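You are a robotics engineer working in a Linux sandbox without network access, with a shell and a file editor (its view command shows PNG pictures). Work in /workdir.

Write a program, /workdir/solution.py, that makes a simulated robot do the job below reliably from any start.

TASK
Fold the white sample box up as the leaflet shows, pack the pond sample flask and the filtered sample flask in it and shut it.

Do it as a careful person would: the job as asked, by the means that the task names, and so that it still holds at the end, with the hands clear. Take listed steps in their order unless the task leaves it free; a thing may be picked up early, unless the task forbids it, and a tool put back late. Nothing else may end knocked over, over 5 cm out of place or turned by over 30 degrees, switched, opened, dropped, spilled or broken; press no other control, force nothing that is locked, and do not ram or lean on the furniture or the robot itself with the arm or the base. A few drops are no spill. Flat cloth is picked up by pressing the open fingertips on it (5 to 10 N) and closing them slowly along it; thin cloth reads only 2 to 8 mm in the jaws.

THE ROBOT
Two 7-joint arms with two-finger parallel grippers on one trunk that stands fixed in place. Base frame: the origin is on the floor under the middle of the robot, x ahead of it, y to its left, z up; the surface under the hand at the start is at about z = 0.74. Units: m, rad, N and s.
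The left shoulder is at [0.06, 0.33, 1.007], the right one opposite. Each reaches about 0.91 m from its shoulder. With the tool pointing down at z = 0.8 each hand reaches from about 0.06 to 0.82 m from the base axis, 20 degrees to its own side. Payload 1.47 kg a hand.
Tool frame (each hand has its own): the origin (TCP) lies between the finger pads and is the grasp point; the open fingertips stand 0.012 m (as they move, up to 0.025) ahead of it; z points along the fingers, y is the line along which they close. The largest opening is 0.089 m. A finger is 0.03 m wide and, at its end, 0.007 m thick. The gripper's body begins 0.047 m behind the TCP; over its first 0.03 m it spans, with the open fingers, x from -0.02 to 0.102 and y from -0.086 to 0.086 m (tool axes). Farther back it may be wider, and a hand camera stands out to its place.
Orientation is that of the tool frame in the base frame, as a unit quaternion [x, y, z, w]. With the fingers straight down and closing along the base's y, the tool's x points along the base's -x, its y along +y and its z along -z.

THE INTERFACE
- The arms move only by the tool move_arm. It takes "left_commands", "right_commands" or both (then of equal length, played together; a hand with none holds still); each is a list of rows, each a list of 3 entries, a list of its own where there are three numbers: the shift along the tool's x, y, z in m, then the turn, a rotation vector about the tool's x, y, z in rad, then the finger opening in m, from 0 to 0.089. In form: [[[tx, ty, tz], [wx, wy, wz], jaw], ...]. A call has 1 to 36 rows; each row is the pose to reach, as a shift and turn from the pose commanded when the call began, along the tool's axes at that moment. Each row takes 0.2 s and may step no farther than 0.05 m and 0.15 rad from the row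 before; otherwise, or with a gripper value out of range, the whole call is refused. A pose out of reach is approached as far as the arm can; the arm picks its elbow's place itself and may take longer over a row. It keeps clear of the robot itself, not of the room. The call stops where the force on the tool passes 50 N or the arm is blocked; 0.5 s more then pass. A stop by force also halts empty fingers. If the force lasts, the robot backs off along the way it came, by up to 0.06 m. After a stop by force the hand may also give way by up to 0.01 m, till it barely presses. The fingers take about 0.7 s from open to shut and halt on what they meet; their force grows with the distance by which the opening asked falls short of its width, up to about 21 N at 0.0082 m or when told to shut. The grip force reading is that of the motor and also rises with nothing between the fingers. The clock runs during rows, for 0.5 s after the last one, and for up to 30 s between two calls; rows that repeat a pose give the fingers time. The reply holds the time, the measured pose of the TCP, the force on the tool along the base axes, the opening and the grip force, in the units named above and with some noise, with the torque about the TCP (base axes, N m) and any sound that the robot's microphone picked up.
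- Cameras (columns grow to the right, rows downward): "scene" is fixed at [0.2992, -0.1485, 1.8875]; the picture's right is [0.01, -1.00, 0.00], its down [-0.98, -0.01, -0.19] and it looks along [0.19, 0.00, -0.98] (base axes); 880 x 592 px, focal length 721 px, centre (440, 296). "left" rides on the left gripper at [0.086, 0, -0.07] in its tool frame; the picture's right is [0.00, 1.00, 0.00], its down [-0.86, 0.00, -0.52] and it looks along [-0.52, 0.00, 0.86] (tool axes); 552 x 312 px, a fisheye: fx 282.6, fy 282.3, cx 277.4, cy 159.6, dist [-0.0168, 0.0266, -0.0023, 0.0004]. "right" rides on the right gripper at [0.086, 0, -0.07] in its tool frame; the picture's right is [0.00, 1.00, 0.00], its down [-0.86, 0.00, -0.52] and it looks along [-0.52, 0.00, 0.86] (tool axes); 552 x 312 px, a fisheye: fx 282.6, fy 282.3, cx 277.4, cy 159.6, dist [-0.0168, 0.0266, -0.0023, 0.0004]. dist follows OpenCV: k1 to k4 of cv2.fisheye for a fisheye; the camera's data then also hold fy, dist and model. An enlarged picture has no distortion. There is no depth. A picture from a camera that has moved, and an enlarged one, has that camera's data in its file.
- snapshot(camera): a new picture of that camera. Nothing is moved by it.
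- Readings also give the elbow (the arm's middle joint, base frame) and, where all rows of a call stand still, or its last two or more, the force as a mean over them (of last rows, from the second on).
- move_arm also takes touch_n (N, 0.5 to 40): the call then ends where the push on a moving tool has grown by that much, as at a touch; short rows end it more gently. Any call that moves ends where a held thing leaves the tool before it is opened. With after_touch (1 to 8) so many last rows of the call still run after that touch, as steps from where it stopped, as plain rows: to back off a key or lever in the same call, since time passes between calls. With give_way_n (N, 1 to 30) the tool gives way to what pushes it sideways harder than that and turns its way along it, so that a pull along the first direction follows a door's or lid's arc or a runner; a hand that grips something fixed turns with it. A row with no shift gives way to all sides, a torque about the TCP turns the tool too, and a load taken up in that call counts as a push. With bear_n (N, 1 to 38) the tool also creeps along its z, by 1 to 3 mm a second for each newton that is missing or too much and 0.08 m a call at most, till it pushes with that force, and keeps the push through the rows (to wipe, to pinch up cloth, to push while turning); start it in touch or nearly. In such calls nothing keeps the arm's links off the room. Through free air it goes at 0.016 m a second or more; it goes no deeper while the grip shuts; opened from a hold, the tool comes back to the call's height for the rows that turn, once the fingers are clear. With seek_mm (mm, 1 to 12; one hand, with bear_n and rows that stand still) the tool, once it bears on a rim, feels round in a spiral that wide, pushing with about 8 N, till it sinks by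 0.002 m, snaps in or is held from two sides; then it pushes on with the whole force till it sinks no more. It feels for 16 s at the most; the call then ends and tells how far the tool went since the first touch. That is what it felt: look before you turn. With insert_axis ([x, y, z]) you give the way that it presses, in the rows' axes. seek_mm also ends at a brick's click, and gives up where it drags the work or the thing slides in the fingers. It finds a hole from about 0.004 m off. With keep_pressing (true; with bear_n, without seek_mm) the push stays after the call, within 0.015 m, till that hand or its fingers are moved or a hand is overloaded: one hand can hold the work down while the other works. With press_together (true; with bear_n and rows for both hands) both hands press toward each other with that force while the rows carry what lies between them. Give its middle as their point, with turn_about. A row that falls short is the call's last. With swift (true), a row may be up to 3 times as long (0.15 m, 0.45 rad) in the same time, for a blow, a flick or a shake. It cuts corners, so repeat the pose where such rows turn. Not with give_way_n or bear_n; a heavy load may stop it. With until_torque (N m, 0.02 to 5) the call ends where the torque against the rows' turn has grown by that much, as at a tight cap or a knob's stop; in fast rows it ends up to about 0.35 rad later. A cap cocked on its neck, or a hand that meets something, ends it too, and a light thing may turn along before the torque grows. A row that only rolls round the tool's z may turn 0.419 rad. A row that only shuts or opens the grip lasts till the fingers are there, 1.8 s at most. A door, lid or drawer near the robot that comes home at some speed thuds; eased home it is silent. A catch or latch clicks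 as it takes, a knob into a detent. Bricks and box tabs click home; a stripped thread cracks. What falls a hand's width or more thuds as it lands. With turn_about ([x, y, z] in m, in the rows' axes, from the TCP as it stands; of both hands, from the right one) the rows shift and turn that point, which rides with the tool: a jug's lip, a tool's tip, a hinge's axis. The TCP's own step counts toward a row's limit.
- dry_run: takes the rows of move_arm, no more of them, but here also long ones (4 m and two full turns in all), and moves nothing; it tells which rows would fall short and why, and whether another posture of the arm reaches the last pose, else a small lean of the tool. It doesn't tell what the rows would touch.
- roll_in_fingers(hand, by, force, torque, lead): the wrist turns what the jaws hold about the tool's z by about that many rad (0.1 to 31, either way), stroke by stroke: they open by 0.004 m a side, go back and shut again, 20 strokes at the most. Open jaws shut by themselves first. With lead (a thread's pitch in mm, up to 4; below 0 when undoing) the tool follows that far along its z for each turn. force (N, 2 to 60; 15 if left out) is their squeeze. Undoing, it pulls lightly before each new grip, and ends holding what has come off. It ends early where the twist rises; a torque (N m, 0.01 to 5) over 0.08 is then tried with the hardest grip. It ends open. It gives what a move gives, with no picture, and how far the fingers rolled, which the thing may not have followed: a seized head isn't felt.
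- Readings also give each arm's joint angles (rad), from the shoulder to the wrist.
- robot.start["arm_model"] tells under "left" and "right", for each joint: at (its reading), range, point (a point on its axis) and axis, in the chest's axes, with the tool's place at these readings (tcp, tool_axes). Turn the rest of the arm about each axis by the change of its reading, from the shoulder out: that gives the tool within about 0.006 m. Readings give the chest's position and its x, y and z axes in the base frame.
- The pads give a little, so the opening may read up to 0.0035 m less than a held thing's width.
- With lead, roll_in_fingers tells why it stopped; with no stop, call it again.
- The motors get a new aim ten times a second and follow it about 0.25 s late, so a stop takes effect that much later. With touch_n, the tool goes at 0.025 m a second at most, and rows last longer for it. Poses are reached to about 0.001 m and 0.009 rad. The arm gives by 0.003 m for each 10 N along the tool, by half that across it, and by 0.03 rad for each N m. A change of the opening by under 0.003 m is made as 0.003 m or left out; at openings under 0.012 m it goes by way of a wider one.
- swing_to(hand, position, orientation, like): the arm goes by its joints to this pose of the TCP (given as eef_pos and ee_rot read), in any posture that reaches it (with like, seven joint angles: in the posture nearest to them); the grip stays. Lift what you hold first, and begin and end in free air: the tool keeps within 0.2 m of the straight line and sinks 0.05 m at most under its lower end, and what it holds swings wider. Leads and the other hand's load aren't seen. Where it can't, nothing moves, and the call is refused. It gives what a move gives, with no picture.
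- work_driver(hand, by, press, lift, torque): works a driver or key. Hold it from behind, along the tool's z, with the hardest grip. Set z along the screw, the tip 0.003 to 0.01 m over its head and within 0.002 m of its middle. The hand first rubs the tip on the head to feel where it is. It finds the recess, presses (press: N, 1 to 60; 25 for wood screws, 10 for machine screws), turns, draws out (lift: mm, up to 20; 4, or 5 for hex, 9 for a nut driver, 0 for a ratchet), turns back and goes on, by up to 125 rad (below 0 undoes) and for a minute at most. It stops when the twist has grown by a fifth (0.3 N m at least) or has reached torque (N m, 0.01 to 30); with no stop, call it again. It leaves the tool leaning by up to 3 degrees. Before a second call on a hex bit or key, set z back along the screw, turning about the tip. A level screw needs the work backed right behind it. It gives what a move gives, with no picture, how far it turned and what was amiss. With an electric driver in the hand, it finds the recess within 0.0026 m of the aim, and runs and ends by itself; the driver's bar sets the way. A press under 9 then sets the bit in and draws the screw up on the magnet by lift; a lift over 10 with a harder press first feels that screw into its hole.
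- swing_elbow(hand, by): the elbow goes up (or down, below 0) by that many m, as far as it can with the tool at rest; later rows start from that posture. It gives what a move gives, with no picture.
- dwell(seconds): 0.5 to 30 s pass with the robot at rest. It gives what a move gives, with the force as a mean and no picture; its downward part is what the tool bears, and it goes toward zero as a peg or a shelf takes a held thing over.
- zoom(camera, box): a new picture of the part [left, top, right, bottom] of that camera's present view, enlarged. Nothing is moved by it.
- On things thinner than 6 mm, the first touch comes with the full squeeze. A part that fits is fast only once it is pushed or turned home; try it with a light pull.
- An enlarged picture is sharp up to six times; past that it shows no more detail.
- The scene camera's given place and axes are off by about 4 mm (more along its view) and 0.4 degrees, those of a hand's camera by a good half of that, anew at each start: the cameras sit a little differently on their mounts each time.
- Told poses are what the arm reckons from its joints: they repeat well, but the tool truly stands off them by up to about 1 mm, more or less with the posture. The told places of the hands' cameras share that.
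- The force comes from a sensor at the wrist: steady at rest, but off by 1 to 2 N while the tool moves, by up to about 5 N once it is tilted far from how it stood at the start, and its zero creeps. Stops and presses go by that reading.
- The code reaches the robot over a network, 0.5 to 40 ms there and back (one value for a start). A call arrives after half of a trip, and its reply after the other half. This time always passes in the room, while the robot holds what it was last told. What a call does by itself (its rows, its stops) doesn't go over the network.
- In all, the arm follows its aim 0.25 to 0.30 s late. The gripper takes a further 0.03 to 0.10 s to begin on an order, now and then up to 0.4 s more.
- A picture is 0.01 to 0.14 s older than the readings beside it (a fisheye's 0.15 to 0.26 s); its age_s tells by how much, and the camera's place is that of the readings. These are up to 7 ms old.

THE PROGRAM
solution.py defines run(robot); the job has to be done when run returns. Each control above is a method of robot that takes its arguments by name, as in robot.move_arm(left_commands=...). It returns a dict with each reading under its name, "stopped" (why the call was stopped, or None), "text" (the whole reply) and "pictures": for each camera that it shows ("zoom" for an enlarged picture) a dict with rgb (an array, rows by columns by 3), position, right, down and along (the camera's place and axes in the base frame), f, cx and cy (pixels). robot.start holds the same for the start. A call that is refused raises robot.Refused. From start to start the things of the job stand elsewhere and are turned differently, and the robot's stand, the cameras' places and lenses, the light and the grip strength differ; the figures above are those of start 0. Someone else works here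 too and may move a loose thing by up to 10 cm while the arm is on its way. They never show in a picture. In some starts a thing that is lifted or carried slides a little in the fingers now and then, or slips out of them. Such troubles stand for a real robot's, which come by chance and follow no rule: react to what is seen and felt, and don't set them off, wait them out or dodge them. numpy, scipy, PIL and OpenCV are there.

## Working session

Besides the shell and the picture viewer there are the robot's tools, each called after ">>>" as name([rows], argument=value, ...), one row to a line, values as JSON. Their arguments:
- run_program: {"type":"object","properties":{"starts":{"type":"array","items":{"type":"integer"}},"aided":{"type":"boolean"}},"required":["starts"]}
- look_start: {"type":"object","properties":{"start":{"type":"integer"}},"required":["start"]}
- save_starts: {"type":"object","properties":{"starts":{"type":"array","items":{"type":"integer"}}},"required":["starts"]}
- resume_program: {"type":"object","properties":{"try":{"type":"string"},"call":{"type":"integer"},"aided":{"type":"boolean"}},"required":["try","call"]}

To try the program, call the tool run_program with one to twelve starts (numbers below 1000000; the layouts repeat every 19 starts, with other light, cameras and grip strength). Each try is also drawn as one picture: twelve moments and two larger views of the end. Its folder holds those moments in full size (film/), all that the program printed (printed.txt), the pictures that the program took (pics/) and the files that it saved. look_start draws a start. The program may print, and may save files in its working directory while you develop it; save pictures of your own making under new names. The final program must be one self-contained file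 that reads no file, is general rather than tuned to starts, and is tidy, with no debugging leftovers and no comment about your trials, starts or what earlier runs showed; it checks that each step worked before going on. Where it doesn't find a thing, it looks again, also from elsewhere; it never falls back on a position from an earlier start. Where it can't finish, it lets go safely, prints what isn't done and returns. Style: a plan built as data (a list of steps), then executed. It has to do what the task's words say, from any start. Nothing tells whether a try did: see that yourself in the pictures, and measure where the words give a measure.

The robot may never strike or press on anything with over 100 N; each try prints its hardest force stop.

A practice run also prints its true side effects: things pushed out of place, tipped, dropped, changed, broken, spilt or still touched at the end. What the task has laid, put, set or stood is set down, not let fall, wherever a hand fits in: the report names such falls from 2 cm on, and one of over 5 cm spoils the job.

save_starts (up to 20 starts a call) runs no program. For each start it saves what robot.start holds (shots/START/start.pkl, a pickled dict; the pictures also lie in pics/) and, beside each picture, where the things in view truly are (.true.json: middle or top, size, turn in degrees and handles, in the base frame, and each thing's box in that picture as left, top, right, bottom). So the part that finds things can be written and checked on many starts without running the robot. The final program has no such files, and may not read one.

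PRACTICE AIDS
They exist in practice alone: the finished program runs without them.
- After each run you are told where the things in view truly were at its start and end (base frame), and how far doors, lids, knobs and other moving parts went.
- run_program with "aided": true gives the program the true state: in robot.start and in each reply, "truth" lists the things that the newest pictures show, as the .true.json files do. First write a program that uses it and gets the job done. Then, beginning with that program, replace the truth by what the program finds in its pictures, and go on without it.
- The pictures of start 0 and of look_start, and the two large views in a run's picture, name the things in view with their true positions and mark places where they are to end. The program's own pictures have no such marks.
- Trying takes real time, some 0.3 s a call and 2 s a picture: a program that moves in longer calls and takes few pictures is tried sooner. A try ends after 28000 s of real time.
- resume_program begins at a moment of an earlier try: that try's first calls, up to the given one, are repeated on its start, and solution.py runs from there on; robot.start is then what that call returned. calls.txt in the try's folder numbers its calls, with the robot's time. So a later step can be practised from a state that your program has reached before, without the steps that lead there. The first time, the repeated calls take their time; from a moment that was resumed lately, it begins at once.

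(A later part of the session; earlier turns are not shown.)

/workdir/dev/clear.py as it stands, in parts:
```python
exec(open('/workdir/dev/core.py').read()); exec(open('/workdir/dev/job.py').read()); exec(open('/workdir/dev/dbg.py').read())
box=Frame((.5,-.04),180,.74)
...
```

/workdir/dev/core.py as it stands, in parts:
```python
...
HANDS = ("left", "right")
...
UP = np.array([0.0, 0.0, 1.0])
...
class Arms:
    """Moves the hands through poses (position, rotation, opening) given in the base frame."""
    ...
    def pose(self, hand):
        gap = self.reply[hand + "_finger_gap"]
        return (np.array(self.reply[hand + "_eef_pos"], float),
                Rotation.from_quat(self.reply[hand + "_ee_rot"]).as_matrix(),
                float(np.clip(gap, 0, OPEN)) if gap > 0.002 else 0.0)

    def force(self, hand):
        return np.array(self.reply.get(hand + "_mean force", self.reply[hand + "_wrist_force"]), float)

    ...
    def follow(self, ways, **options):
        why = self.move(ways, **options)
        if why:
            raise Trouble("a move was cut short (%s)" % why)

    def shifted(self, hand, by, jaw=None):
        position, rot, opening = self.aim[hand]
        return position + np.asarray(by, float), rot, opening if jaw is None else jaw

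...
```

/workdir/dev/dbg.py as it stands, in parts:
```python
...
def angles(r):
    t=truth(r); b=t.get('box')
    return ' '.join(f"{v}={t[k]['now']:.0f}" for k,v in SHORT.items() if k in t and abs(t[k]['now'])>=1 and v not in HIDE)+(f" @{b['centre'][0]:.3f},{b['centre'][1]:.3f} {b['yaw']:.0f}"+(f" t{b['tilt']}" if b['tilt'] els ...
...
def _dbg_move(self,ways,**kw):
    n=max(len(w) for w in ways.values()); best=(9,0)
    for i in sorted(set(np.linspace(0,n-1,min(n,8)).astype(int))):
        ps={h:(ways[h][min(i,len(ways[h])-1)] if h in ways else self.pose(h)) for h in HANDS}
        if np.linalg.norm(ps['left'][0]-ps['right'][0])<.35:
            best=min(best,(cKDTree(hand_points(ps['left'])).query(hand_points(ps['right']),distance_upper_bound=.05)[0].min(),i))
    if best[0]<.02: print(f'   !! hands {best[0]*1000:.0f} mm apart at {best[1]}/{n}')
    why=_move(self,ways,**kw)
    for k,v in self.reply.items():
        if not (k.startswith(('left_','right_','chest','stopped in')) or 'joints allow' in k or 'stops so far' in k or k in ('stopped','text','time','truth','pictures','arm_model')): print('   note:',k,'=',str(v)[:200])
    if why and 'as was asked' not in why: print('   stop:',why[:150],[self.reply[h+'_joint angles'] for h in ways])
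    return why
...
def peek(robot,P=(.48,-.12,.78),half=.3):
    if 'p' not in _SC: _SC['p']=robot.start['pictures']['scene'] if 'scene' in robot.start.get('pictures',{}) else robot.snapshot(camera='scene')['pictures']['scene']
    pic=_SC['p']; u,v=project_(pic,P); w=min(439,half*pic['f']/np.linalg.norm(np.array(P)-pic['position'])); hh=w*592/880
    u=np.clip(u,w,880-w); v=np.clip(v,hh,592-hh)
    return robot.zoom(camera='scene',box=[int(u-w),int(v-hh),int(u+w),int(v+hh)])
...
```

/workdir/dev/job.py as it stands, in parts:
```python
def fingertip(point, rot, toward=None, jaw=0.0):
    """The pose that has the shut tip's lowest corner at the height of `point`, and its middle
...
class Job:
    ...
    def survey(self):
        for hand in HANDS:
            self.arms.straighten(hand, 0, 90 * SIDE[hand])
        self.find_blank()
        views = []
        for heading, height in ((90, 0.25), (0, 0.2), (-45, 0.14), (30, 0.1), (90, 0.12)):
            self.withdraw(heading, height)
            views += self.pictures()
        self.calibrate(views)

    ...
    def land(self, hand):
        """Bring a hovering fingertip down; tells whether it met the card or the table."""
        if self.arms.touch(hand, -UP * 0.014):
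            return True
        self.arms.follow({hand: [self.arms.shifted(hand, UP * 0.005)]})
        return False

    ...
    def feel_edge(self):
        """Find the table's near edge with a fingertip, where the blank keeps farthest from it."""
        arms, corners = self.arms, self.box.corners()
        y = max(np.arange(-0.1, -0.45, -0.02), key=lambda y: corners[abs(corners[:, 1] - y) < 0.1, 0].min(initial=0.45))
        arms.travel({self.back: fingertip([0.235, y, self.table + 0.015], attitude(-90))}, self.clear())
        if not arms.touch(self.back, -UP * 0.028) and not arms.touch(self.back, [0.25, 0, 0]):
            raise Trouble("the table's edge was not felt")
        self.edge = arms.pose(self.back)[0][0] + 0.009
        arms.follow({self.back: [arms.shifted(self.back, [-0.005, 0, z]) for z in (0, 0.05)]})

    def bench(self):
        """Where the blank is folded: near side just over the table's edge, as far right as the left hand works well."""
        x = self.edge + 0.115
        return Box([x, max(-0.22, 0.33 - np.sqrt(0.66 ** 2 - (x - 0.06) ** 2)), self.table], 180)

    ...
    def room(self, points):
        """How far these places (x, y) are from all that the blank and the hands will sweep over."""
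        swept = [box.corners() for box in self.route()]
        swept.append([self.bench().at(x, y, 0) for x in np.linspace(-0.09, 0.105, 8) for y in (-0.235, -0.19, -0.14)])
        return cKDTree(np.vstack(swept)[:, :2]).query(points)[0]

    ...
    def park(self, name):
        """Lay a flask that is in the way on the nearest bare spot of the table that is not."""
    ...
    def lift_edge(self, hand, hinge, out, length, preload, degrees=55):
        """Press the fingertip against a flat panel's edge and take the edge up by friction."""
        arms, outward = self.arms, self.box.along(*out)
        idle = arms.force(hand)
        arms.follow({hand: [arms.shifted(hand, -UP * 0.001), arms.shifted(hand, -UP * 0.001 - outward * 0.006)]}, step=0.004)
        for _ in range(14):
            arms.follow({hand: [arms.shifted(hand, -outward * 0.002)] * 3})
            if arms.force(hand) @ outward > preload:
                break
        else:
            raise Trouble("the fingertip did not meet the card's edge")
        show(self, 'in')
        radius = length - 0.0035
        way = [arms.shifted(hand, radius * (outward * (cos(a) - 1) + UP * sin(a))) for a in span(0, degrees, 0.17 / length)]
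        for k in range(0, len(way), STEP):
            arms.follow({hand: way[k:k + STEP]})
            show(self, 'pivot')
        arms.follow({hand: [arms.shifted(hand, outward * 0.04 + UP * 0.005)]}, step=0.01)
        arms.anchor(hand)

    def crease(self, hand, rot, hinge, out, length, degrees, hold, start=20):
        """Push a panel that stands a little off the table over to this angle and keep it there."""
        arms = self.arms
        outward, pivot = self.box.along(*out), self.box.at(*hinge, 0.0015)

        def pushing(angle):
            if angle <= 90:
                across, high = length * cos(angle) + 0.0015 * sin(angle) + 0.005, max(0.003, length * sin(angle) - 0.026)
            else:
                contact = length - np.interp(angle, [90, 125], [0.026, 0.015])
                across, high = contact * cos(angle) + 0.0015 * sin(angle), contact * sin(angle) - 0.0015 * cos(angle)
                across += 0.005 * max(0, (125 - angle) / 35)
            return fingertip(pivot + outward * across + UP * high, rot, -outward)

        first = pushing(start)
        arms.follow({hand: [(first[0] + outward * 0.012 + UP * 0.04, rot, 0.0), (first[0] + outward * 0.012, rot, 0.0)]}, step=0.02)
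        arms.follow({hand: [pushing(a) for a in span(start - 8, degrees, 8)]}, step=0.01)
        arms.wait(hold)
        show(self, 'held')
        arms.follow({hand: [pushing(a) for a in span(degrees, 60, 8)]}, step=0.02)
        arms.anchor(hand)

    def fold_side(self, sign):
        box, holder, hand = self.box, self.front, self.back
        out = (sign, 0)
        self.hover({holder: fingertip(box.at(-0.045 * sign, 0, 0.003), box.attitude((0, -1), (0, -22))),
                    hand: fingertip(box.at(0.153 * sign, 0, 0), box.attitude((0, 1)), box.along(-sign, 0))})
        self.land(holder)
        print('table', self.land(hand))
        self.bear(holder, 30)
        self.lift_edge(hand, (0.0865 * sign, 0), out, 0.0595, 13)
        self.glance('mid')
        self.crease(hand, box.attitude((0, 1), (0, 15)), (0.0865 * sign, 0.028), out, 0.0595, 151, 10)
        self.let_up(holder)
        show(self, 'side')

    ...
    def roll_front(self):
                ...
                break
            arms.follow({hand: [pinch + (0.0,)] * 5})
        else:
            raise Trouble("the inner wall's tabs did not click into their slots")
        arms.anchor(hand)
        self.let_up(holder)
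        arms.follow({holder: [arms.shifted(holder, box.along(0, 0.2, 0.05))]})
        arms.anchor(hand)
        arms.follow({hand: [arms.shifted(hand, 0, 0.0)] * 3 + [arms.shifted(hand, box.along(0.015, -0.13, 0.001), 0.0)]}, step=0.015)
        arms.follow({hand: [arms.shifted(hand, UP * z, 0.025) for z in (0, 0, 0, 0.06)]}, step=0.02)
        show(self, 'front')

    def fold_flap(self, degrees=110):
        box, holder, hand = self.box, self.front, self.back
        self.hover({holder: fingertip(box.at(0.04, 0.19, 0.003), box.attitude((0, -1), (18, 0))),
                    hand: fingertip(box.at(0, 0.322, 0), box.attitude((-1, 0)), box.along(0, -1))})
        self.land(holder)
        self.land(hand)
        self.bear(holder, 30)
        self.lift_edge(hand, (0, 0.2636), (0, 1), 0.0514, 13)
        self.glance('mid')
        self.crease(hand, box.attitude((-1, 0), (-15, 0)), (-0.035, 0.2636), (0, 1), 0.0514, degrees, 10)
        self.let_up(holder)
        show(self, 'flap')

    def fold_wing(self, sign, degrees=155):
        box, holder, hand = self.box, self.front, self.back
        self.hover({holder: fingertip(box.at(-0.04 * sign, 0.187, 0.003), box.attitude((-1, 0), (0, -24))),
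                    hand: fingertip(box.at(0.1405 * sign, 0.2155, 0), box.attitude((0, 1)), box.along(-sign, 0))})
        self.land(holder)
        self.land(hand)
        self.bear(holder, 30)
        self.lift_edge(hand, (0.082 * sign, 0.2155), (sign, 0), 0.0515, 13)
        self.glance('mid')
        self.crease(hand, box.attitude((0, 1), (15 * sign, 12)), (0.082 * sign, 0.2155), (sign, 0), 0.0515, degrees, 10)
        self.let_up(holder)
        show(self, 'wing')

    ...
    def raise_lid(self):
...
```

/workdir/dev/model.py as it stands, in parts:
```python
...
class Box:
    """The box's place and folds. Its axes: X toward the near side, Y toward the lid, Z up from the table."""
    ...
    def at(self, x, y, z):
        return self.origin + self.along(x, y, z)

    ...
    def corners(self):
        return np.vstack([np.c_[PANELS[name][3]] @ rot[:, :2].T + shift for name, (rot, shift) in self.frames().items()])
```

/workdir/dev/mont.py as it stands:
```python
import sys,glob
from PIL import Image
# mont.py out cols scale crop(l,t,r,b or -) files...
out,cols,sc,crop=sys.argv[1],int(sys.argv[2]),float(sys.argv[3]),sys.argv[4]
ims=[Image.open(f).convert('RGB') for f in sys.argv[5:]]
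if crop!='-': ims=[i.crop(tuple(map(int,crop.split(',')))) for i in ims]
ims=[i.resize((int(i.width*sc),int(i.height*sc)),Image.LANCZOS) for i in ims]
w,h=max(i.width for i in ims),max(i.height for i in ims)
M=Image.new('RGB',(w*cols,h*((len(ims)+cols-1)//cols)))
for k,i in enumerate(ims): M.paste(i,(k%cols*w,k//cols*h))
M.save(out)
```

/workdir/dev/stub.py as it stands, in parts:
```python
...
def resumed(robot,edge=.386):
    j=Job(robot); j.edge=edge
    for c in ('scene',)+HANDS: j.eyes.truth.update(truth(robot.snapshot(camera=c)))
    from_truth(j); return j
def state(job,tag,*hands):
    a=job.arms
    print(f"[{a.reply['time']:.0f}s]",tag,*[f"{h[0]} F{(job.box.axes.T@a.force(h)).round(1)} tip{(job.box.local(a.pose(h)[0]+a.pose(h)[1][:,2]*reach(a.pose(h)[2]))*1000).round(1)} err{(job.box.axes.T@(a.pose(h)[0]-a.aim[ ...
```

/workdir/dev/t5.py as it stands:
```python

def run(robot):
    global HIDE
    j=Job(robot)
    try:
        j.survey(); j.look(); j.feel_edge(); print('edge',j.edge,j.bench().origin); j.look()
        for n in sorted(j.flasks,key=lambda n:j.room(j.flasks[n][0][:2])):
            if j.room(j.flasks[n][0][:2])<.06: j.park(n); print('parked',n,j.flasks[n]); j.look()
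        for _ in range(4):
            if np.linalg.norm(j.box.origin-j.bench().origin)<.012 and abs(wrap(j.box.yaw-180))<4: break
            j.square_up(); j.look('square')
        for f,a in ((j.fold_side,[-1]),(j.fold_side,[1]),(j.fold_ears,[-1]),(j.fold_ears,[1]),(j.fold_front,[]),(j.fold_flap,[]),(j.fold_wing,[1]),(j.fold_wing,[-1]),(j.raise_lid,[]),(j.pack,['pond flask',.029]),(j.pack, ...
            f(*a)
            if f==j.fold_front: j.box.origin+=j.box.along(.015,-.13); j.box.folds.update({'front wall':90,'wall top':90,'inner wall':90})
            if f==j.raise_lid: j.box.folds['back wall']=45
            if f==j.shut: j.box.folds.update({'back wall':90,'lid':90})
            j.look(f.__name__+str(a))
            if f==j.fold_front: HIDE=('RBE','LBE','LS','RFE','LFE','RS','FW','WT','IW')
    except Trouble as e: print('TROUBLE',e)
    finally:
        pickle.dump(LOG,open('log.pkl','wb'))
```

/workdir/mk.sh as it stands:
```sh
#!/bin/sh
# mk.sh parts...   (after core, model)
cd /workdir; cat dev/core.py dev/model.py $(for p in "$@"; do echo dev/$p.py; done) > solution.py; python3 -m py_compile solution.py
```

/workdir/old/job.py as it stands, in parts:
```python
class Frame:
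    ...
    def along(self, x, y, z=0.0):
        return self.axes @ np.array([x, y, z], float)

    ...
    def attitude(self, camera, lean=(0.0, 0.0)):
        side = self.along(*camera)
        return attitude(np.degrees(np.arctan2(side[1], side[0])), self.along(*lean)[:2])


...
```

>>> resume_program(try="041_start16", call=72, aided=true)

```text
start 16: the program ran to its end; ended at 124 s after 20 calls; force stops 0; side effects: sample box is still touched; picture: runs/042_start16/film.png
truly, at the start (base frame, m): white sample box middle [0.556, -0.119, 0.741], turned 180.0 degrees; pond sample flask middle [0.41, 0.19, 0.749], turned -91.0 degrees; white sample box inside top [0.556, -0.121, 0.743], turned 180.0 degrees; filtered sample flask middle [0.585, 0.193, 0.749], turned -75.0 degrees; white sample box right back ear middle [0.439, -0.217, 0.741], turned to 0.0 degrees (shut 90.0, open 0.0); white sample box right side middle [0.439, -0.119, 0.741], turned to -0.0 degrees (shut 90.0, open 0.0); white sample box inner wall middle [0.556, 0.047, 0.741], turned to -0.0 degrees (shut 90.0, open 0.0); white sample box back wall middle [0.555, -0.221, 0.741], turned to -0.0 degrees (shut 90.0, open 0.0); white sample box right lid wing middle [0.451, -0.32, 0.741], turned to 0.0 degrees (shut 90.0, open 0.0); white sample box right front ear middle [0.44, -0.022, 0.741], turned to -0.0 degrees (shut 90.0, open 0.0); white sample box wall top middle [0.556, 0.015, 0.741], turned to -0.0 degrees (shut 90.0, open 0.0); white sample box lid middle [0.555, -0.317, 0.741], turned to -0.0 degrees (shut 90.0, open 0.0); white sample box front wall middle [0.556, -0.018, 0.741], turned to -0.0 degrees (shut 90.0, open 0.0); white sample box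 left back ear middle [0.671, -0.217, 0.741], turned to 0.0 degrees (shut 90.0, open 0.0); white sample box left side middle [0.672, -0.12, 0.741], turned to -0.0 degrees (shut 90.0, open 0.0); white sample box lid flap middle [0.555, -0.408, 0.741], turned to -0.0 degrees (shut 90.0, open 0.0)
truly, at the end (base frame, m): white sample box middle [0.401, -0.224, 0.741], turned 180.0 degrees; pond sample flask middle [0.41, 0.19, 0.749], turned -91.0 degrees; white sample box inside top [0.401, -0.226, 0.743], turned 180.0 degrees; filtered sample flask middle [0.585, 0.193, 0.749], turned -75.0 degrees; white sample box left side middle [0.515, -0.225, 0.754], turned to 24.8 degrees (shut 90.0, open 0.0); white sample box right side middle [0.285, -0.224, 0.742], turned to 0.1 degrees (shut 90.0, open 0.0); white sample box front wall middle [0.402, -0.123, 0.742], turned to 0.0 degrees (shut 90.0, open 0.0); white sample box right front ear middle [0.286, -0.126, 0.742], turned to 0.0 degrees (shut 90.0, open 0.0); white sample box left front ear middle [0.515, -0.127, 0.754], turned to 0.0 degrees (shut 90.0, open 0.0); white sample box back wall middle [0.401, -0.326, 0.741], turned to 0.1 degrees (shut 90.0, open 0.0); white sample box left back ear middle [0.514, -0.322, 0.754], turned to 0.1 degrees (shut 90.0, open 0.0); white sample box right back ear middle [0.285, -0.322, 0.742], turned to 0.1 degrees (shut 90.0, open 0.0); white sample box wall top middle [0.402, -0.09, 0.742], turned to 0.0 degrees (shut 90.0, open 0.0); white sample box inner wall middle [0.402, -0.058, 0.742], turned to 0.0 degrees (shut 90.0, open 0.0); white sample box lid middle [0.401, -0.422, 0.742], turned to -0.1 degrees (shut 90.0, open 0.0); white sample box right lid wing middle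 [0.297, -0.425, 0.741], turned to -0.0 degrees (shut 90.0, open 0.0)
truly, parts that move: white sample box right back ear turns from 90 (shut) to 0 (open) degrees: 0 at the start, 0 to 0.1 on the way, 0.1 at the end; white sample box right side turns from 90 (shut) to 0 (open) degrees: -0 at the start, -0.1 to 0.1 on the way, 0.1 at the end; white sample box inner wall turns from 90 (shut) to 0 (open) degrees: -0 at the start, -0 to -0 on the way, 0 at the end; white sample box back wall turns from 90 (shut) to 0 (open) degrees: -0 at the start, -0 to 0.1 on the way, 0.1 at the end; white sample box right lid wing turns from 90 (shut) to 0 (open) degrees: 0 at the start, -0.1 to 0 on the way, -0 at the end; white sample box right front ear turns from 90 (shut) to 0 (open) degrees: -0 at the start, -0 to -0 on the way, 0 at the end; white sample box wall top turns from 90 (shut) to 0 (open) degrees: -0 at the start, -0 to -0 on the way, 0 at the end; white sample box lid turns from 90 (shut) to 0 (open) degrees: -0 at the start, -0.1 to -0 on the way, -0.1 at the end
[103s] start r F[-0.   0.2  0.2] tip[-160.    -1.5    8.1] err[0. 0. 0.] lean[-0.  -0.2]
[106s] landed r F[ 0.6 -0.1  0.4] tip[-160.1   -0.9    0. ] err[0. 0. 0.] lean[-0.  -0.2]
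[108s]  l F[ 4.8 -9.  24.8] tip[43.6  3.6  8.2] err[-1.2  2.5 -0.6] lean[-0.4 22.4]
[110s]  r F[-0.5 -0.9  1.4] tip[-153.6   -2.    -0.1] err[ 0.5 -1.2  0.9] lean[-0.1 -0.1]
[111s]  r F[-3.1 -0.3  0.8] tip[-153.    -1.7    0. ] err[-0.8 -0.8  1. ] lean[-0.3 -0.2]
[112s]  r F[-5.7 -0.7 -0.3] tip[-152.7   -1.5    0.2] err[-2.4 -0.7  1.2] lean[-0.6 -0.1]
[113s]  r F[-7.9 -0.7 -0.2] tip[-152.4   -1.4    1. ] err[-4.  -0.5  2. ] lean[-0.7 -0.2]
[114s]  r F[-10.4  -0.9   0.1] tip[-152.1   -1.2    1.3] err[-5.6 -0.3  2.3] lean[-0.9 -0.2]
[115s]  r F[-13.7  -1.2   0.4] tip[-151.3   -0.6    2.3] err[-6.7  0.3  3.3] lean[-1.2 -0.2]
[117s]  r F[-12.9   0.3   0.2] tip[-149.7   -0.3   14.7] err[-6.7  0.6  2.4] lean[-1.1 -0.3]
[119s]  r F[-11.6   0.3   2.2] tip[-144.1   -0.3   27.9] err[-5.9  0.6  3. ] lean[-1.  -0.2]
[120s]  r F[-9.5  1.7  4.4] tip[-135.9   -0.3   39.5] err[-5.3  0.6  3.6] lean[-1.  -0.2]
[122s]  r F[-7.9  1.6  6.5] tip[-124.9   -0.4   49. ] err[-4.3  0.5  4.1] lean[-0.9 -0.1]
[123s]  r F[0.2 0.  0.1] tip[-159.4   -1.8   49.9] err[ 0.8 -0.9  0. ] lean[ 0.  -0.2]
[124s] x LS=25 @0.401,-0.224 180
```

```bash
cd /workdir && python3 - <<'E'
import pickle,numpy as np
from scipy.spatial.transform import Rotation as R
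np.set_printoptions(precision=3,suppress=True)
m=pickle.load(open('shots/0/start.pkl','rb'))['arm_model']['right']
print(np.array(m['range']).T, np.array(m['at']))
P=np.array(m['point']);A=np.array(m['axis'])
def foot(i,j):
    # closest point of axis i to axis j
    n=np.cross(A[i],A[j]); t=np.linalg.solve(np.c_[A[i],-A[j],n],P[j]-P[i]); return P[i]+t[0]*A[i]
S=foot(0,1);W=foot(4,5)
for q in (2.6,2.8,2.9,3.0,3.1,3.159):
    print(q,np.linalg.norm(P[3]+R.from_rotvec(A[3]*(q-m['at'][3])).apply(W-P[3])-S))
E
python3 dev/mont.py /tmp/m.png 2 0.7 - runs/041_start2/film/*11*.png runs/041_start16/film/*11*.png 2>&1 | tail -1; ls runs/041_start2/film; cat runs/041_start14/calls.txt | tail -12 | tr '\n' ';'
```

```text
[[-3.054 -2.025 -3.054 -0.052 -3.054 -1.658 -3.054]
 [ 3.054  2.059  3.054  3.159  3.054  3.107  3.054]] [ 1.365 -0.604 -0.773  2.086 -0.408  1.52  -2.431]
2.6 0.29802494133978324
2.8 0.24021309657498066
2.9 0.2106678052661236
3.0 0.18092360632102067
3.1 0.15124809868550518
3.159 0.1339421343990348
00_0s.png
01_5s.png
02_11s.png
03_12s.png
04_18s.png
05_23s.png
06_28s.png
07_33s.png
08_39s.png
09_44s.png
10_50s.png
11_52s.png
53 63.3 s snapshot;54 65.3 s move_arm;55 66.1 s move_arm;56 67.1 s dwell;57 67.2 s snapshot;58 68.4 s move_arm;59 69.7 s move_arm;60 70.8 s dwell;61 70.8 s snapshot;62 72.0 s move_arm;63 73.8 s move_arm;64 76.5 s move_arm;
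```

View /workdir/runs/041_start16/film.png

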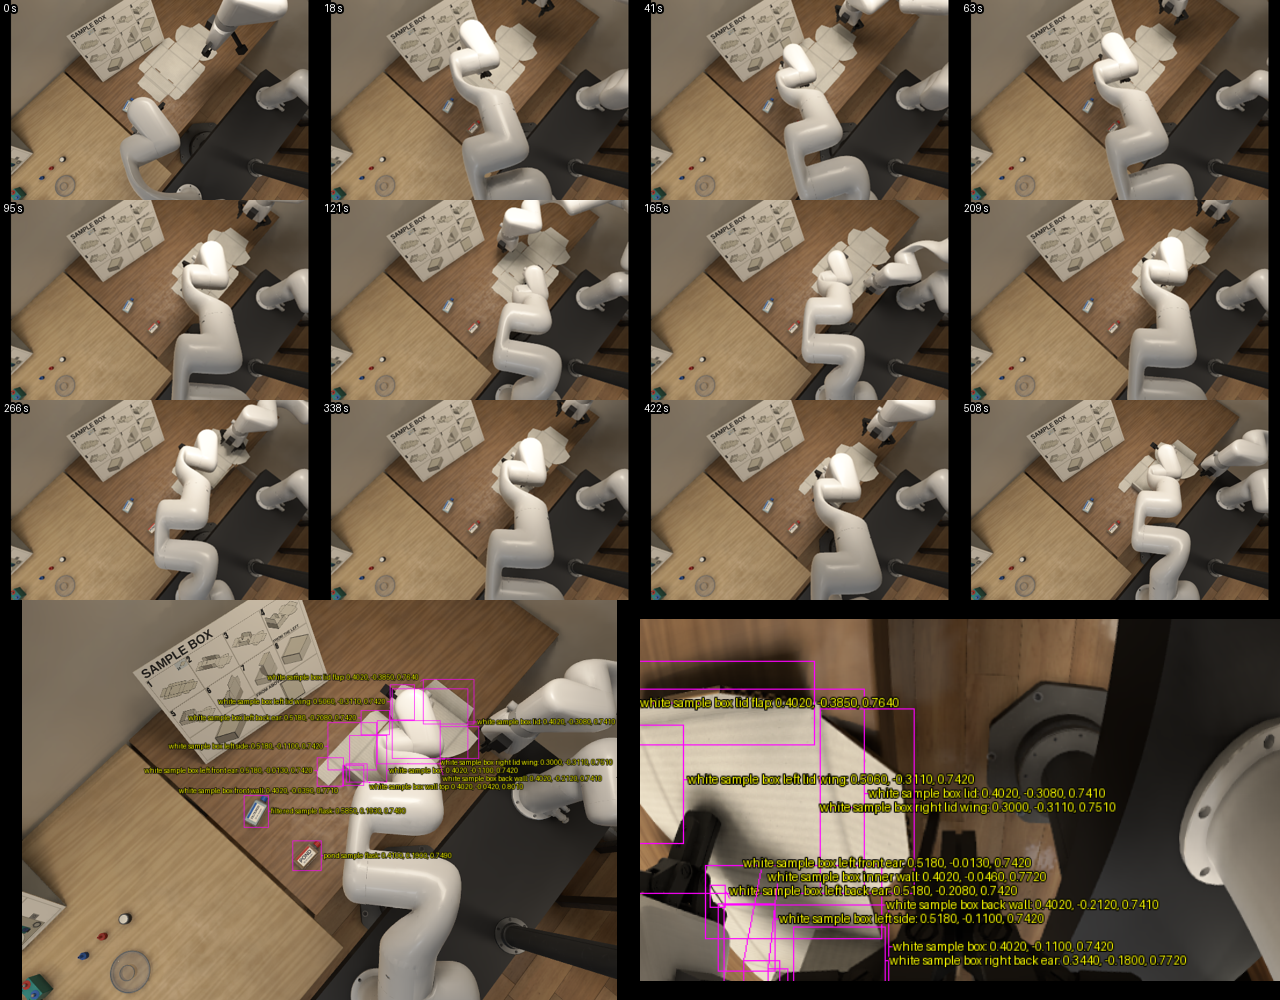

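```bash
cd /workdir && python3 - <<'E'
s=open('dev/job.py').read()
def rep(a,b):
    global s
    assert s.count(a)==1,(a,s.count(a))
    s=s.replace(a,b)
rep("""        self.find_blank()
        views = []""","""        self.find_blank()
        self.feel_edge()
        views = []""")
rep("np.arange(-0.1, -0.45, -0.02), key=lambda y: corners[abs(corners[:, 1] - y) < 0.1, 0].min(initial=0.45))","np.arange(-0.18, 0.05, 0.02), key=lambda y: corners[abs(corners[:, 1] - y) < 0.1, 0].min(initial=0.4))")
rep("""        x = self.edge + 0.115
        return Box([x, max(-0.22, 0.33""","""        x = self.edge + np.interp(self.edge, [0.3, 0.35], [0.125, 0.115])
        return Box([x, max(-0.19, min(-0.16, 0.33""")
rep("np.sqrt(0.66 ** 2 - (x - 0.06) ** 2)), self.table], 180)","np.sqrt(0.66 ** 2 - (x - 0.06) ** 2))), self.table], 180)\n\n    def stand(self):\n        \"\"\"Where the tray stands for the lid's folds: its near wing well over or well inside the table's edge.\"\"\"\n        return Box([self.edge + (0.16 if self.edge < 0.33 else 0.1), self.bench().origin[1] + 0.13, self.table], 180)")
rep("""        idle = arms.force(hand)
""","""        level = arms.pose(hand)[0][2]
""")
rep("""            arms.follow({hand: [arms.shifted(hand, -outward * 0.002)] * 3})
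""","""            climb = max(0.0, arms.pose(hand)[0][2] - level)
            arms.follow({hand: [arms.shifted(hand, -outward * 0.002 - UP * climb)] * 3})
""")
rep("def crease(self, hand, rot, hinge,","def crease(self, hand, camera, lean, hinge,")
rep("""            return fingertip(pivot + outward * across + UP * high, rot, -outward)""","""            rot = self.box.attitude(camera, np.multiply(lean, np.interp(angle, [40, 105], [0, 1])))
            return fingertip(pivot + outward * across + UP * high, rot, -outward)""")
rep("""[(first[0] + outward * 0.012 + UP * 0.04, rot, 0.0), (first[0] + outward * 0.012, rot, 0.0)]""","""[(first[0] + outward * 0.012 + UP * z,) + first[1:] for z in (0.04, 0)]""")
rep("self.crease(hand, box.attitude((0, 1), (0, 15)),","self.crease(hand, (0, 1), (0, 15),")
rep("self.crease(hand, box.attitude((-1, 0), (-15, 0)),","self.crease(hand, (-1, 0), (-15, 0),")
rep("self.crease(hand, box.attitude((0, 1), (15 * sign, 12)),","self.crease(hand, (0, 1), (15 * sign, 12),")
rep("[arms.shifted(hand, box.along(0.015, -0.13, 0.001), 0.0)]}, step=0.015)\n","[arms.shifted(hand, self.stand().origin - box.origin + UP * 0.001, 0.0)]}, step=0.015)\n        self.box = Box(self.stand().origin, box.yaw, {**box.folds, 'front wall': 90, 'wall top': 86, 'inner wall': 94})\n")
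rep("for x in np.linspace(-0.09, 0.105, 8) for y","for x in np.linspace(-0.125, 0.105, 9) for y")
rep("        print('table', self.land(hand))\n","        self.land(hand)\n")
open('dev/job.py','w').write(s)
s=open('dev/t5.py').read()
rep("j.look(); j.feel_edge(); print('edge',j.edge,j.bench().origin); j.look()","print('edge',j.edge,j.bench().origin); j.look()")
rep("            if j.room(j.flasks[n][0][:2])<.06: j.park(n); print('parked',n,j.flasks[n]); j.look()","            for _ in range(3):\n                if j.room(j.flasks[n][0][:2])<.06: tried(j,j.park,n); j.look(); print('parked',n,j.flasks[n])")
rep("            f(*a)\n            if f==j.fold_front: j.box.origin+=j.box.along(.015,-.13); j.box.folds.update({'front wall':90,'wall top':90,'inner wall':90})\n","            if not tried(j,f,*a):\n                j.look('again')\n                if f!=j.pack or not tried(j,f,*a): return\n")
rep("def run(robot):","""def tried(j,f,*a):
    try: f(*a); return True
    except Trouble as e:
        print('TROUBLE',e); j.arms.carrying=False
def run(robot):""")
open('dev/t5.py','w').write(s)
s=open('dev/dbg.py').read()
rep("if best[0]<.02:","if best[0]<.012 and 'touch_n' not in kw:")
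open('dev/dbg.py','w').write(s)
E
./mk.sh job dbg stub t5
```

```text
(no output)
```

>>> run_program(starts=[2,14,8], aided=true)

```text
start 2: the program ran to its end; ended at 66 s after 48 calls; force stops 0; side effects: none; picture: runs/043_start2/film.png
truly, at the start (base frame, m): white sample box middle [0.54, -0.271, 0.741], turned 5.0 degrees; pond sample flask middle [0.468, 0.127, 0.749], turned -26.0 degrees; white sample box inside top [0.539, -0.269, 0.743], turned 5.0 degrees; filtered sample flask middle [0.574, 0.115, 0.749], turned 139.0 degrees; white sample box left front ear middle [0.432, -0.378, 0.741], turned to -0.0 degrees (shut 90.0, open 0.0); white sample box left side middle [0.424, -0.28, 0.741], turned to -0.0 degrees (shut 90.0, open 0.0); white sample box front wall middle [0.548, -0.372, 0.741], turned to -0.0 degrees (shut 90.0, open 0.0); white sample box wall top middle [0.551, -0.404, 0.741], turned to -0.0 degrees (shut 90.0, open 0.0); white sample box inner wall middle [0.554, -0.437, 0.741], turned to -0.0 degrees (shut 90.0, open 0.0); white sample box lid flap middle [0.515, 0.017, 0.741], turned to -0.0 degrees (shut 90.0, open 0.0); white sample box left back ear middle [0.416, -0.183, 0.741], turned to 0.0 degrees (shut 90.0, open 0.0); white sample box back wall middle [0.531, -0.17, 0.741], turned to -0.0 degrees (shut 90.0, open 0.0); white sample box right front ear middle [0.663, -0.358, 0.741], turned to -0.0 degrees (shut 90.0, open 0.0); white sample box right side middle [0.655, -0.261, 0.741], turned to -0.0 degrees (shut 90.0, open 0.0); white sample box left lid wing middle [0.419, -0.08, 0.741], turned to 0.0 degrees (shut 90.0, open 0.0); white sample box lid middle [0.523, -0.074, 0.741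], turned to 0.0 degrees (shut 90.0, open 0.0)
truly, at the end (base frame, m): white sample box middle [0.54, -0.271, 0.741], turned 5.0 degrees; pond sample flask middle [0.468, 0.127, 0.749], turned -26.0 degrees; white sample box inside top [0.539, -0.269, 0.743], turned 5.0 degrees; filtered sample flask middle [0.574, 0.115, 0.749], turned 139.0 degrees; white sample box right lid wing middle [0.626, -0.062, 0.741], turned to 0.0 degrees (shut 90.0, open 0.0); white sample box left front ear middle [0.432, -0.378, 0.741], turned to -0.0 degrees (shut 90.0, open 0.0); white sample box right back ear middle [0.647, -0.164, 0.741], turned to 0.0 degrees (shut 90.0, open 0.0); white sample box inner wall middle [0.554, -0.437, 0.741], turned to -0.0 degrees (shut 90.0, open 0.0); white sample box wall top middle [0.551, -0.404, 0.741], turned to -0.0 degrees (shut 90.0, open 0.0); white sample box lid middle [0.523, -0.074, 0.741], turned to 0.0 degrees (shut 90.0, open 0.0); white sample box front wall middle [0.548, -0.372, 0.741], turned to -0.0 degrees (shut 90.0, open 0.0); white sample box back wall middle [0.531, -0.17, 0.741], turned to -0.0 degrees (shut 90.0, open 0.0); white sample box left side middle [0.424, -0.28, 0.741], turned to -0.0 degrees (shut 90.0, open 0.0); white sample box lid flap middle [0.515, 0.017, 0.741], turned to -0.0 degrees (shut 90.0, open 0.0); white sample box right side middle [0.655, -0.261, 0.741], turned to -0.0 degrees (shut 90.0, open 0.0); box leaflet middle [0.833, -0.222, 0.873], turned -92.0 degrees
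truly, parts that move: white sample box left front ear turns from 90 (shut) to 0 (open) degrees: -0 at the start, -0 to -0 on the way, -0 at the end; white sample box left side turns from 90 (shut) to 0 (open) degrees: -0 at the start, -0 to -0 on the way, -0 at the end; white sample box front wall turns from 90 (shut) to 0 (open) degrees: -0 at the start, -0 to -0 on the way, -0 at the end; white sample box wall top turns from 90 (shut) to 0 (open) degrees: -0 at the start, -0 to -0 on the way, -0 at the end; white sample box inner wall turns from 90 (shut) to 0 (open) degrees: -0 at the start, -0 to -0 on the way, -0 at the end; white sample box lid flap turns from 90 (shut) to 0 (open) degrees: -0 at the start, -0 to -0 on the way, -0 at the end; white sample box left back ear turns from 90 (shut) to 0 (open) degrees: 0 at the start, 0 to 0 on the way, 0 at the end; white sample box back wall turns from 90 (shut) to 0 (open) degrees: -0 at the start, -0 to -0 on the way, -0 at the end
[12s] survey  @0.540,-0.271 5
edge 0.28600000000000003 [ 0.411 -0.19   0.74 ]
[61s] look  @0.540,-0.271 5
   note: left hand out of reach, approached as far as the arm can = row 22 (row 22: the arm is stretched; short by 0.008 m and 0.122 rad)
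   stop: left hand out of reach, approached as far as the arm can [[0.606, 1.223, 0.222, 0.278, -0.208, 1.642, -0.115], [-0.026, -0.138, -0.223, 2.361, -0.04, 0.922, 1.271]]
TROUBLE a move was cut short (left hand out of reach, approached as far as the arm can)

start 14: the program ran to its end; ended at 416 s after 246 calls; force stops 0; side effects: none; picture: runs/043_start14/film.png
truly, at the start (base frame, m): white sample box middle [0.482, -0.246, 0.741], turned 153.0 degrees; pond sample flask middle [0.409, 0.017, 0.749], turned -120.0 degrees; white sample box inside top [0.481, -0.248, 0.743], turned 153.0 degrees; filtered sample flask middle [0.572, 0.055, 0.749], turned 87.0 degrees; white sample box back wall middle [0.436, -0.336, 0.741], turned to -0.0 degrees (shut 90.0, open 0.0); white sample box left back ear middle [0.541, -0.386, 0.741], turned to 0.0 degrees (shut 90.0, open 0.0); white sample box lid middle [0.393, -0.422, 0.741], turned to 0.0 degrees (shut 90.0, open 0.0); white sample box left lid wing middle [0.484, -0.472, 0.741], turned to 0.0 degrees (shut 90.0, open 0.0); white sample box left side middle [0.586, -0.299, 0.741], turned to -0.0 degrees (shut 90.0, open 0.0); white sample box right front ear middle [0.423, -0.106, 0.741], turned to -0.0 degrees (shut 90.0, open 0.0); white sample box right back ear middle [0.334, -0.281, 0.741], turned to 0.0 degrees (shut 90.0, open 0.0); white sample box right lid wing middle [0.298, -0.378, 0.741], turned to 0.0 degrees (shut 90.0, open 0.0); white sample box inner wall middle [0.557, -0.097, 0.741], turned to -0.0 degrees (shut 90.0, open 0.0); white sample box lid flap middle [0.351, -0.503, 0.741], turned to -0.0 degrees (shut 90.0, open 0.0); white sample box right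 side middle [0.378, -0.193, 0.741], turned to -0.0 degrees (shut 90.0, open 0.0); white sample box wall top middle [0.543, -0.126, 0.741], turned to -0.0 degrees (shut 90.0, open 0.0)
truly, at the end (base frame, m): white sample box middle [0.418, -0.197, 0.742], turned -179.0 degrees; pond sample flask middle [0.396, 0.031, 0.749], turned -146.0 degrees; white sample box inside top [0.418, -0.199, 0.743], turned -179.0 degrees; filtered sample flask middle [0.604, 0.049, 0.749], turned 0.0 degrees; white sample box left front ear middle [0.48, -0.126, 0.775], turned to 85.9 degrees (shut 90.0, open 0.0); white sample box right front ear middle [0.358, -0.128, 0.773], turned to 86.4 degrees (shut 90.0, open 0.0); white sample box wall top middle [0.416, -0.063, 0.741], turned to -0.0 degrees (shut 90.0, open 0.0); white sample box inner wall middle [0.416, -0.03, 0.742], turned to 0.2 degrees (shut 90.0, open 0.0); white sample box lid flap middle [0.422, -0.486, 0.742], turned to 0.1 degrees (shut 90.0, open 0.0); white sample box front wall middle [0.417, -0.096, 0.742], turned to -0.0 degrees (shut 90.0, open 0.0); white sample box lid middle [0.421, -0.394, 0.742], turned to -0.0 degrees (shut 90.0, open 0.0); white sample box right lid wing middle [0.317, -0.399, 0.742], turned to 0.2 degrees (shut 90.0, open 0.0); white sample box left lid wing middle [0.525, -0.396, 0.742], turned to 0.1 degrees (shut 90.0, open 0.0); white sample box left side middle [0.509, -0.196, 0.771], turned to 80.4 degrees (shut 90.0, open 0.0); white sample box right side middle [0.33, -0.198, 0.771], turned to 86.2 degrees (shut 90.0, open 0.0); white sample box back wall middle [0.419, -0.298, 0.742], turned to 0.0 degrees (shut 90.0, open 0.0)
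truly, parts that move: white sample box back wall turns from 90 (shut) to 0 (open) degrees: -0 at the start, -1.3 to 0.2 on the way, 0 at the end; white sample box left back ear turns from 90 (shut) to 0 (open) degrees: 0 at the start, -12.8 to 145.7 on the way, 85.9 at the end; white sample box lid turns from 90 (shut) to 0 (open) degrees: 0 at the start, -0.1 to 0.9 on the way, -0 at the end; white sample box left lid wing turns from 90 (shut) to 0 (open) degrees: 0 at the start, 0 to 0.1 on the way, 0.1 at the end; white sample box left side turns from 90 (shut) to 0 (open) degrees: -0 at the start, -0 to 141 on the way, 80.4 at the end; white sample box right front ear turns from 90 (shut) to 0 (open) degrees: -0 at the start, -21.9 to 146 on the way, 86.4 at the end; white sample box right back ear turns from 90 (shut) to 0 (open) degrees: 0 at the start, -21.9 to 153.1 on the way, 90.8 at the end; white sample box right lid wing turns from 90 (shut) to 0 (open) degrees: 0 at the start, 0 to 0.2 on the way, 0.2 at the end
[9s] survey  @0.482,-0.246 153
edge 0.2858 [ 0.4108 -0.19    0.74  ]
[60s] look  @0.482,-0.246 153
TROUBLE there is no bare spot for the pond flask
[64s] look  @0.482,-0.246 153
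parked pond flask (array([0.409, 0.017, 0.749]), -120.0)
TROUBLE there is no bare spot for the pond flask
[68s] look  @0.482,-0.246 153
parked pond flask (array([0.409, 0.017, 0.749]), -120.0)
TROUBLE there is no bare spot for the pond flask
[72s] look  @0.482,-0.246 153
parked pond flask (array([0.409, 0.017, 0.749]), -120.0)
gap 0.038
met True
[98s] look  @0.482,-0.246 153
parked filtered flask (array([0.604, 0.049, 0.749]), 0.0)
[132s] square  @0.410,-0.191 -180
[187s] fold_side[-1] LS=84 LFE=-1 LBE=-1 @0.411,-0.194 -180
[245s] fold_side[1] RS=85 LS=83 RFE=-9 LFE=-1 LBE=-1 @0.415,-0.196 -179
[310s] fold_ears[-1] RS=82 LS=80 RFE=86 LFE=86 LBE=-1 @0.415,-0.196 -179
[377s] fold_ears[1] RS=86 LS=80 RFE=86 LFE=86 @0.416,-0.197 -179
TROUBLE the fingertip did not meet the card's edge
[416s] again RS=86 LS=80 RFE=86 LFE=86 @0.418,-0.197 -179

start 8: the program ran to its end; ended at 635 s after 342 calls; force stops 1, the hardest at 50 N; side effects: none; picture: runs/043_start8/film.png
truly, at the start (base frame, m): white sample box middle [0.537, 0.027, 0.741], turned -168.0 degrees; pond sample flask middle [0.729, 0.17, 0.749], turned -31.0 degrees; white sample box inside top [0.537, 0.025, 0.743], turned -168.0 degrees; filtered sample flask middle [0.769, 0.263, 0.749], turned 21.0 degrees; white sample box inner wall middle [0.503, 0.19, 0.741], turned to -0.0 degrees (shut 90.0, open 0.0); white sample box wall top middle [0.51, 0.158, 0.741], turned to -0.0 degrees (shut 90.0, open 0.0); white sample box right front ear middle [0.403, 0.099, 0.741], turned to -0.0 degrees (shut 90.0, open 0.0); white sample box right back ear middle [0.443, -0.092, 0.741], turned to 0.0 degrees (shut 90.0, open 0.0); white sample box front wall middle [0.516, 0.126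, 0.741], turned to -0.0 degrees (shut 90.0, open 0.0); white sample box right side middle [0.423, 0.003, 0.741], turned to -0.0 degrees (shut 90.0, open 0.0); white sample box right lid wing middle [0.475, -0.191, 0.741], turned to 0.0 degrees (shut 90.0, open 0.0); white sample box back wall middle [0.557, -0.072, 0.741], turned to -0.0 degrees (shut 90.0, open 0.0); white sample box left front ear middle [0.631, 0.146, 0.741], turned to -0.0 degrees (shut 90.0, open 0.0); white sample box lid middle [0.577, -0.166, 0.741], turned to -0.0 degrees (shut 90.0, open 0.0); white sample box lid flap middle [0.595, -0.256, 0.741], turned to -0.0 degrees (shut 90.0, open 0.0); white sample box left side middle [0.65, 0.05, 0.741], turned to -0.0 degrees (shut 90.0, open 0.0)
truly, at the end (base frame, m): white sample box middle [0.504, -0.035, 0.741], turned 179.0 degrees; pond sample flask middle [0.729, 0.17, 0.749], turned -31.0 degrees; white sample box inside top [0.504, -0.037, 0.743], turned 179.0 degrees; filtered sample flask middle [0.769, 0.263, 0.749], turned 21.0 degrees; white sample box wall top middle [0.505, 0.033, 0.801], turned to 85.2 degrees (shut 90.0, open 0.0); white sample box lid flap middle [0.497, -0.319, 0.772], turned to 29.0 degrees (shut 90.0, open 0.0); white sample box inner wall middle [0.505, 0.029, 0.772], turned to 94.1 degrees (shut 90.0, open 0.0); white sample box front wall middle [0.505, 0.036, 0.771], turned to 89.5 degrees (shut 90.0, open 0.0); white sample box right front ear middle [0.448, 0.034, 0.772], turned to 89.6 degrees (shut 90.0, open 0.0); white sample box left front ear middle [0.563, 0.032, 0.772], turned to 89.6 degrees (shut 90.0, open 0.0); white sample box right side middle [0.417, -0.033, 0.771], turned to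 89.0 degrees (shut 90.0, open 0.0); white sample box right lid wing middle [0.416, -0.232, 0.776], turned to 87.8 degrees (shut 90.0, open 0.0); white sample box left lid wing middle [0.582, -0.236, 0.776], turned to 86.6 degrees (shut 90.0, open 0.0); white sample box left side middle [0.591, -0.037, 0.771], turned to 89.0 degrees (shut 90.0, open 0.0); white sample box lid middle [0.499, -0.232, 0.754], turned to -3.5 degrees (shut 90.0, open 0.0); white sample box right back ear middle [0.444, -0.104, 0.772], turned to 86.6 degrees (shut 90.0, open 0.0)
truly, parts that move: white sample box inner wall turns from 90 (shut) to 0 (open) degrees: -0 at the start, -0 to 124 on the way, 94.1 at the end; white sample box wall top turns from 90 (shut) to 0 (open) degrees: -0 at the start, -0.3 to 86.8 on the way, 85.2 at the end; white sample box right front ear turns from 90 (shut) to 0 (open) degrees: -0 at the start, -21.4 to 146.6 on the way, 89.6 at the end; white sample box right back ear turns from 90 (shut) to 0 (open) degrees: 0 at the start, -21.4 to 147.1 on the way, 86.6 at the end; white sample box front wall turns from 90 (shut) to 0 (open) degrees: -0 at the start, -0.5 to 90.5 on the way, 89.5 at the end; white sample box right side turns from 90 (shut) to 0 (open) degrees: -0 at the start, -0.2 to 144.1 on the way, 89 at the end; white sample box right lid wing turns from 90 (shut) to 0 (open) degrees: 0 at the start, -0.3 to 147.6 on the way, 87.8 at the end; white sample box back wall turns from 90 (shut) to 0 (open) degrees: -0 at the start, -1.9 to 42.1 on the way, 4.8 at the end
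[12s] survey  @0.537,0.027 -168
edge 0.3862 [ 0.5012 -0.1609  0.74  ]
[64s] look  @0.537,0.027 -168
[96s] square  @0.501,-0.161 180
[149s] fold_side[-1] LS=83 LBE=-1 @0.502,-0.163 180
[207s] fold_side[1] RS=85 LS=83 RFE=-9 @0.506,-0.165 -180
[272s] fold_ears[-1] RS=82 LS=81 RFE=87 LFE=87 @0.507,-0.165 -180
[337s] fold_ears[1] RS=83 LS=80 RFE=86 LFE=87 @0.507,-0.166 180
   note: heard = click, click
[429s] fold_front[] RS=89 LS=89 RFE=90 LFE=90 RBE=87 LBE=87 FW=90 WT=86 IW=94 @0.490,-0.036 180
   !! hands 8 mm apart at 7/14
[482s] fold_flap[] FL=64 @0.491,-0.038 -180
[546s] fold_wing[1] FL=64 RW=88 @0.495,-0.041 -180
[601s] fold_wing[-1] FL=64 LW=87 @0.497,-0.044 180
   stop: stopped in row 7 (left hand): the force on the tool passed its limit at 50 N (the readings are from after the stop); the commanded pose is now the mea [[-0.096, 0.262, -0.119, 2.269, 0.66, 0.805, 0.866]]
TROUBLE a move was cut short (stopped in row 7 (left hand): the force on the tool passed its limit at 50 N (the readings are from after the stop); the commanded pose is now the measured one)
[635s] again LID=-4 FL=29 RW=88 LW=87 @0.504,-0.035 179
```

```bash
cd /workdir && tail -22 runs/043_start8/calls.txt | tr '\n' ';'; ls runs/043_start8/film runs/043_start8/pics | tail -32 | tr '\n' ' '; python3 dev/mont.py /tmp/m.png 3 1 - $(ls runs/043_start8/pics/*.png | tail -6)
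```

```text
321 601.0 s snapshot;322 601.0 s snapshot;323 602.8 s move_arm;324 604.5 s move_arm;325 605.6 s dwell;326 605.6 s snapshot;327 605.6 s snapshot;328 607.1 s move_arm;329 609.6 s move_arm;330 611.6 s move_arm;331 615.7 s move_arm;332 620.2 s dwell;333 623.0 s move_arm;334 624.7 s move_arm;335 626.6 s move_arm;336 628.7 s move_arm;337 630.7 s move_arm;338 633.0 s move_arm;339 633.7 s move_arm;340 634.8 s dwell;341 634.8 s snapshot;342 634.8 s snapshot;301_left.json 301_left.png 302_right.json 302_right.png 322_left.json 322_left.png 323_right.json 323_right.png 334_left.json 334_left.png 335_right.json 335_right.png 339_left.json 339_left.png 340_right.json 340_right.png 354_left.json 354_left.png 355_right.json 355_right.png 366_left.json 366_left.png 367_right.json 367_right.png 371_left.json 371_left.png 372_right.json 372_right.png 387_left.json 387_left.png 388_right.json 388_right.png 
```

View /tmp/m.png

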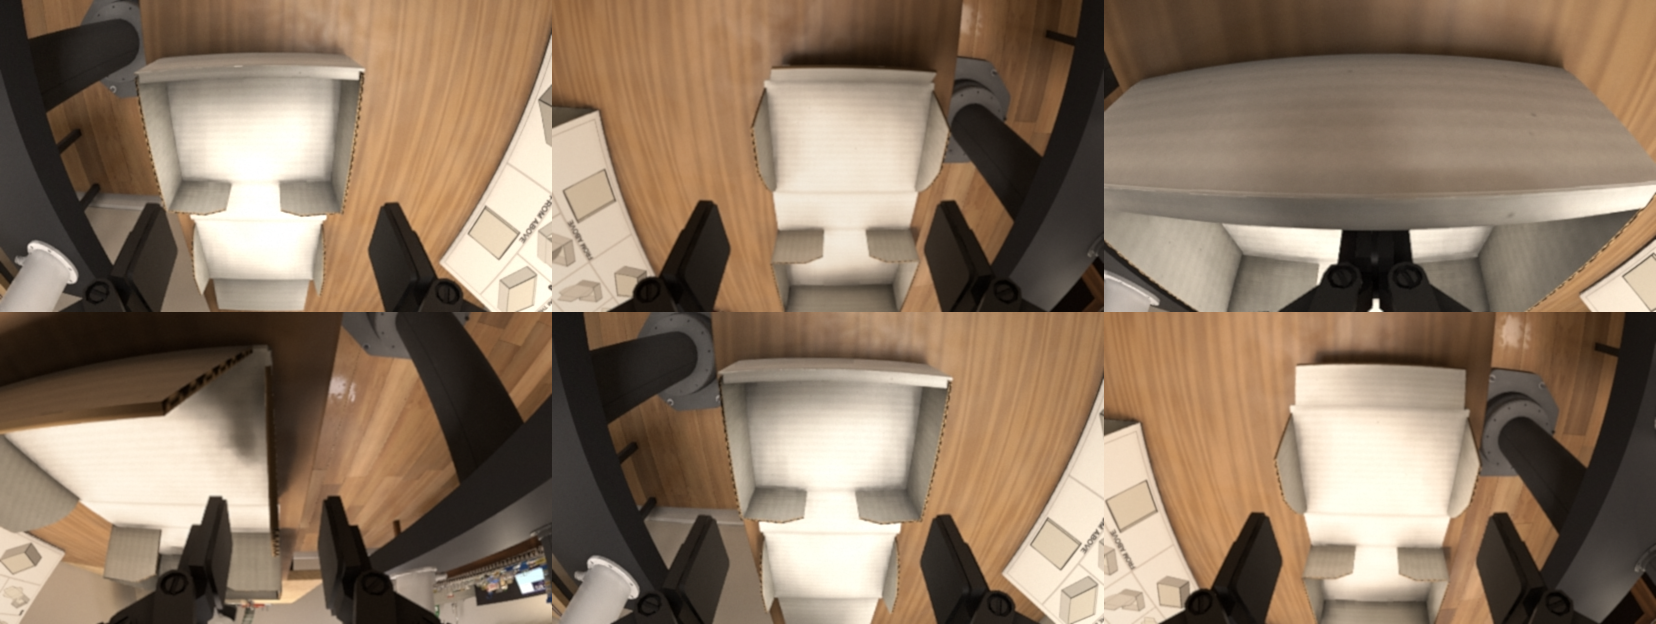

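```bash
cd /workdir && cat > dev/t6.py <<'E'
HIDE=('RBE','LBE','LS','RFE','LFE','RS','FW','WT','IW')
def run(robot):
    j=resumed(robot,.386); arms=j.arms
    f=Arms.move
    def g(s,ways,**k):
        w=f(s,ways,**k); state(j,angles(peek(robot,j.box.at(0,.1,.05),.3)),*HANDS); return w
    Arms.move=g
    try: j.raise_lid()
    except Trouble as e: print(e)
E
./mk.sh job dbg stub t6
```

```text
(no output)
```

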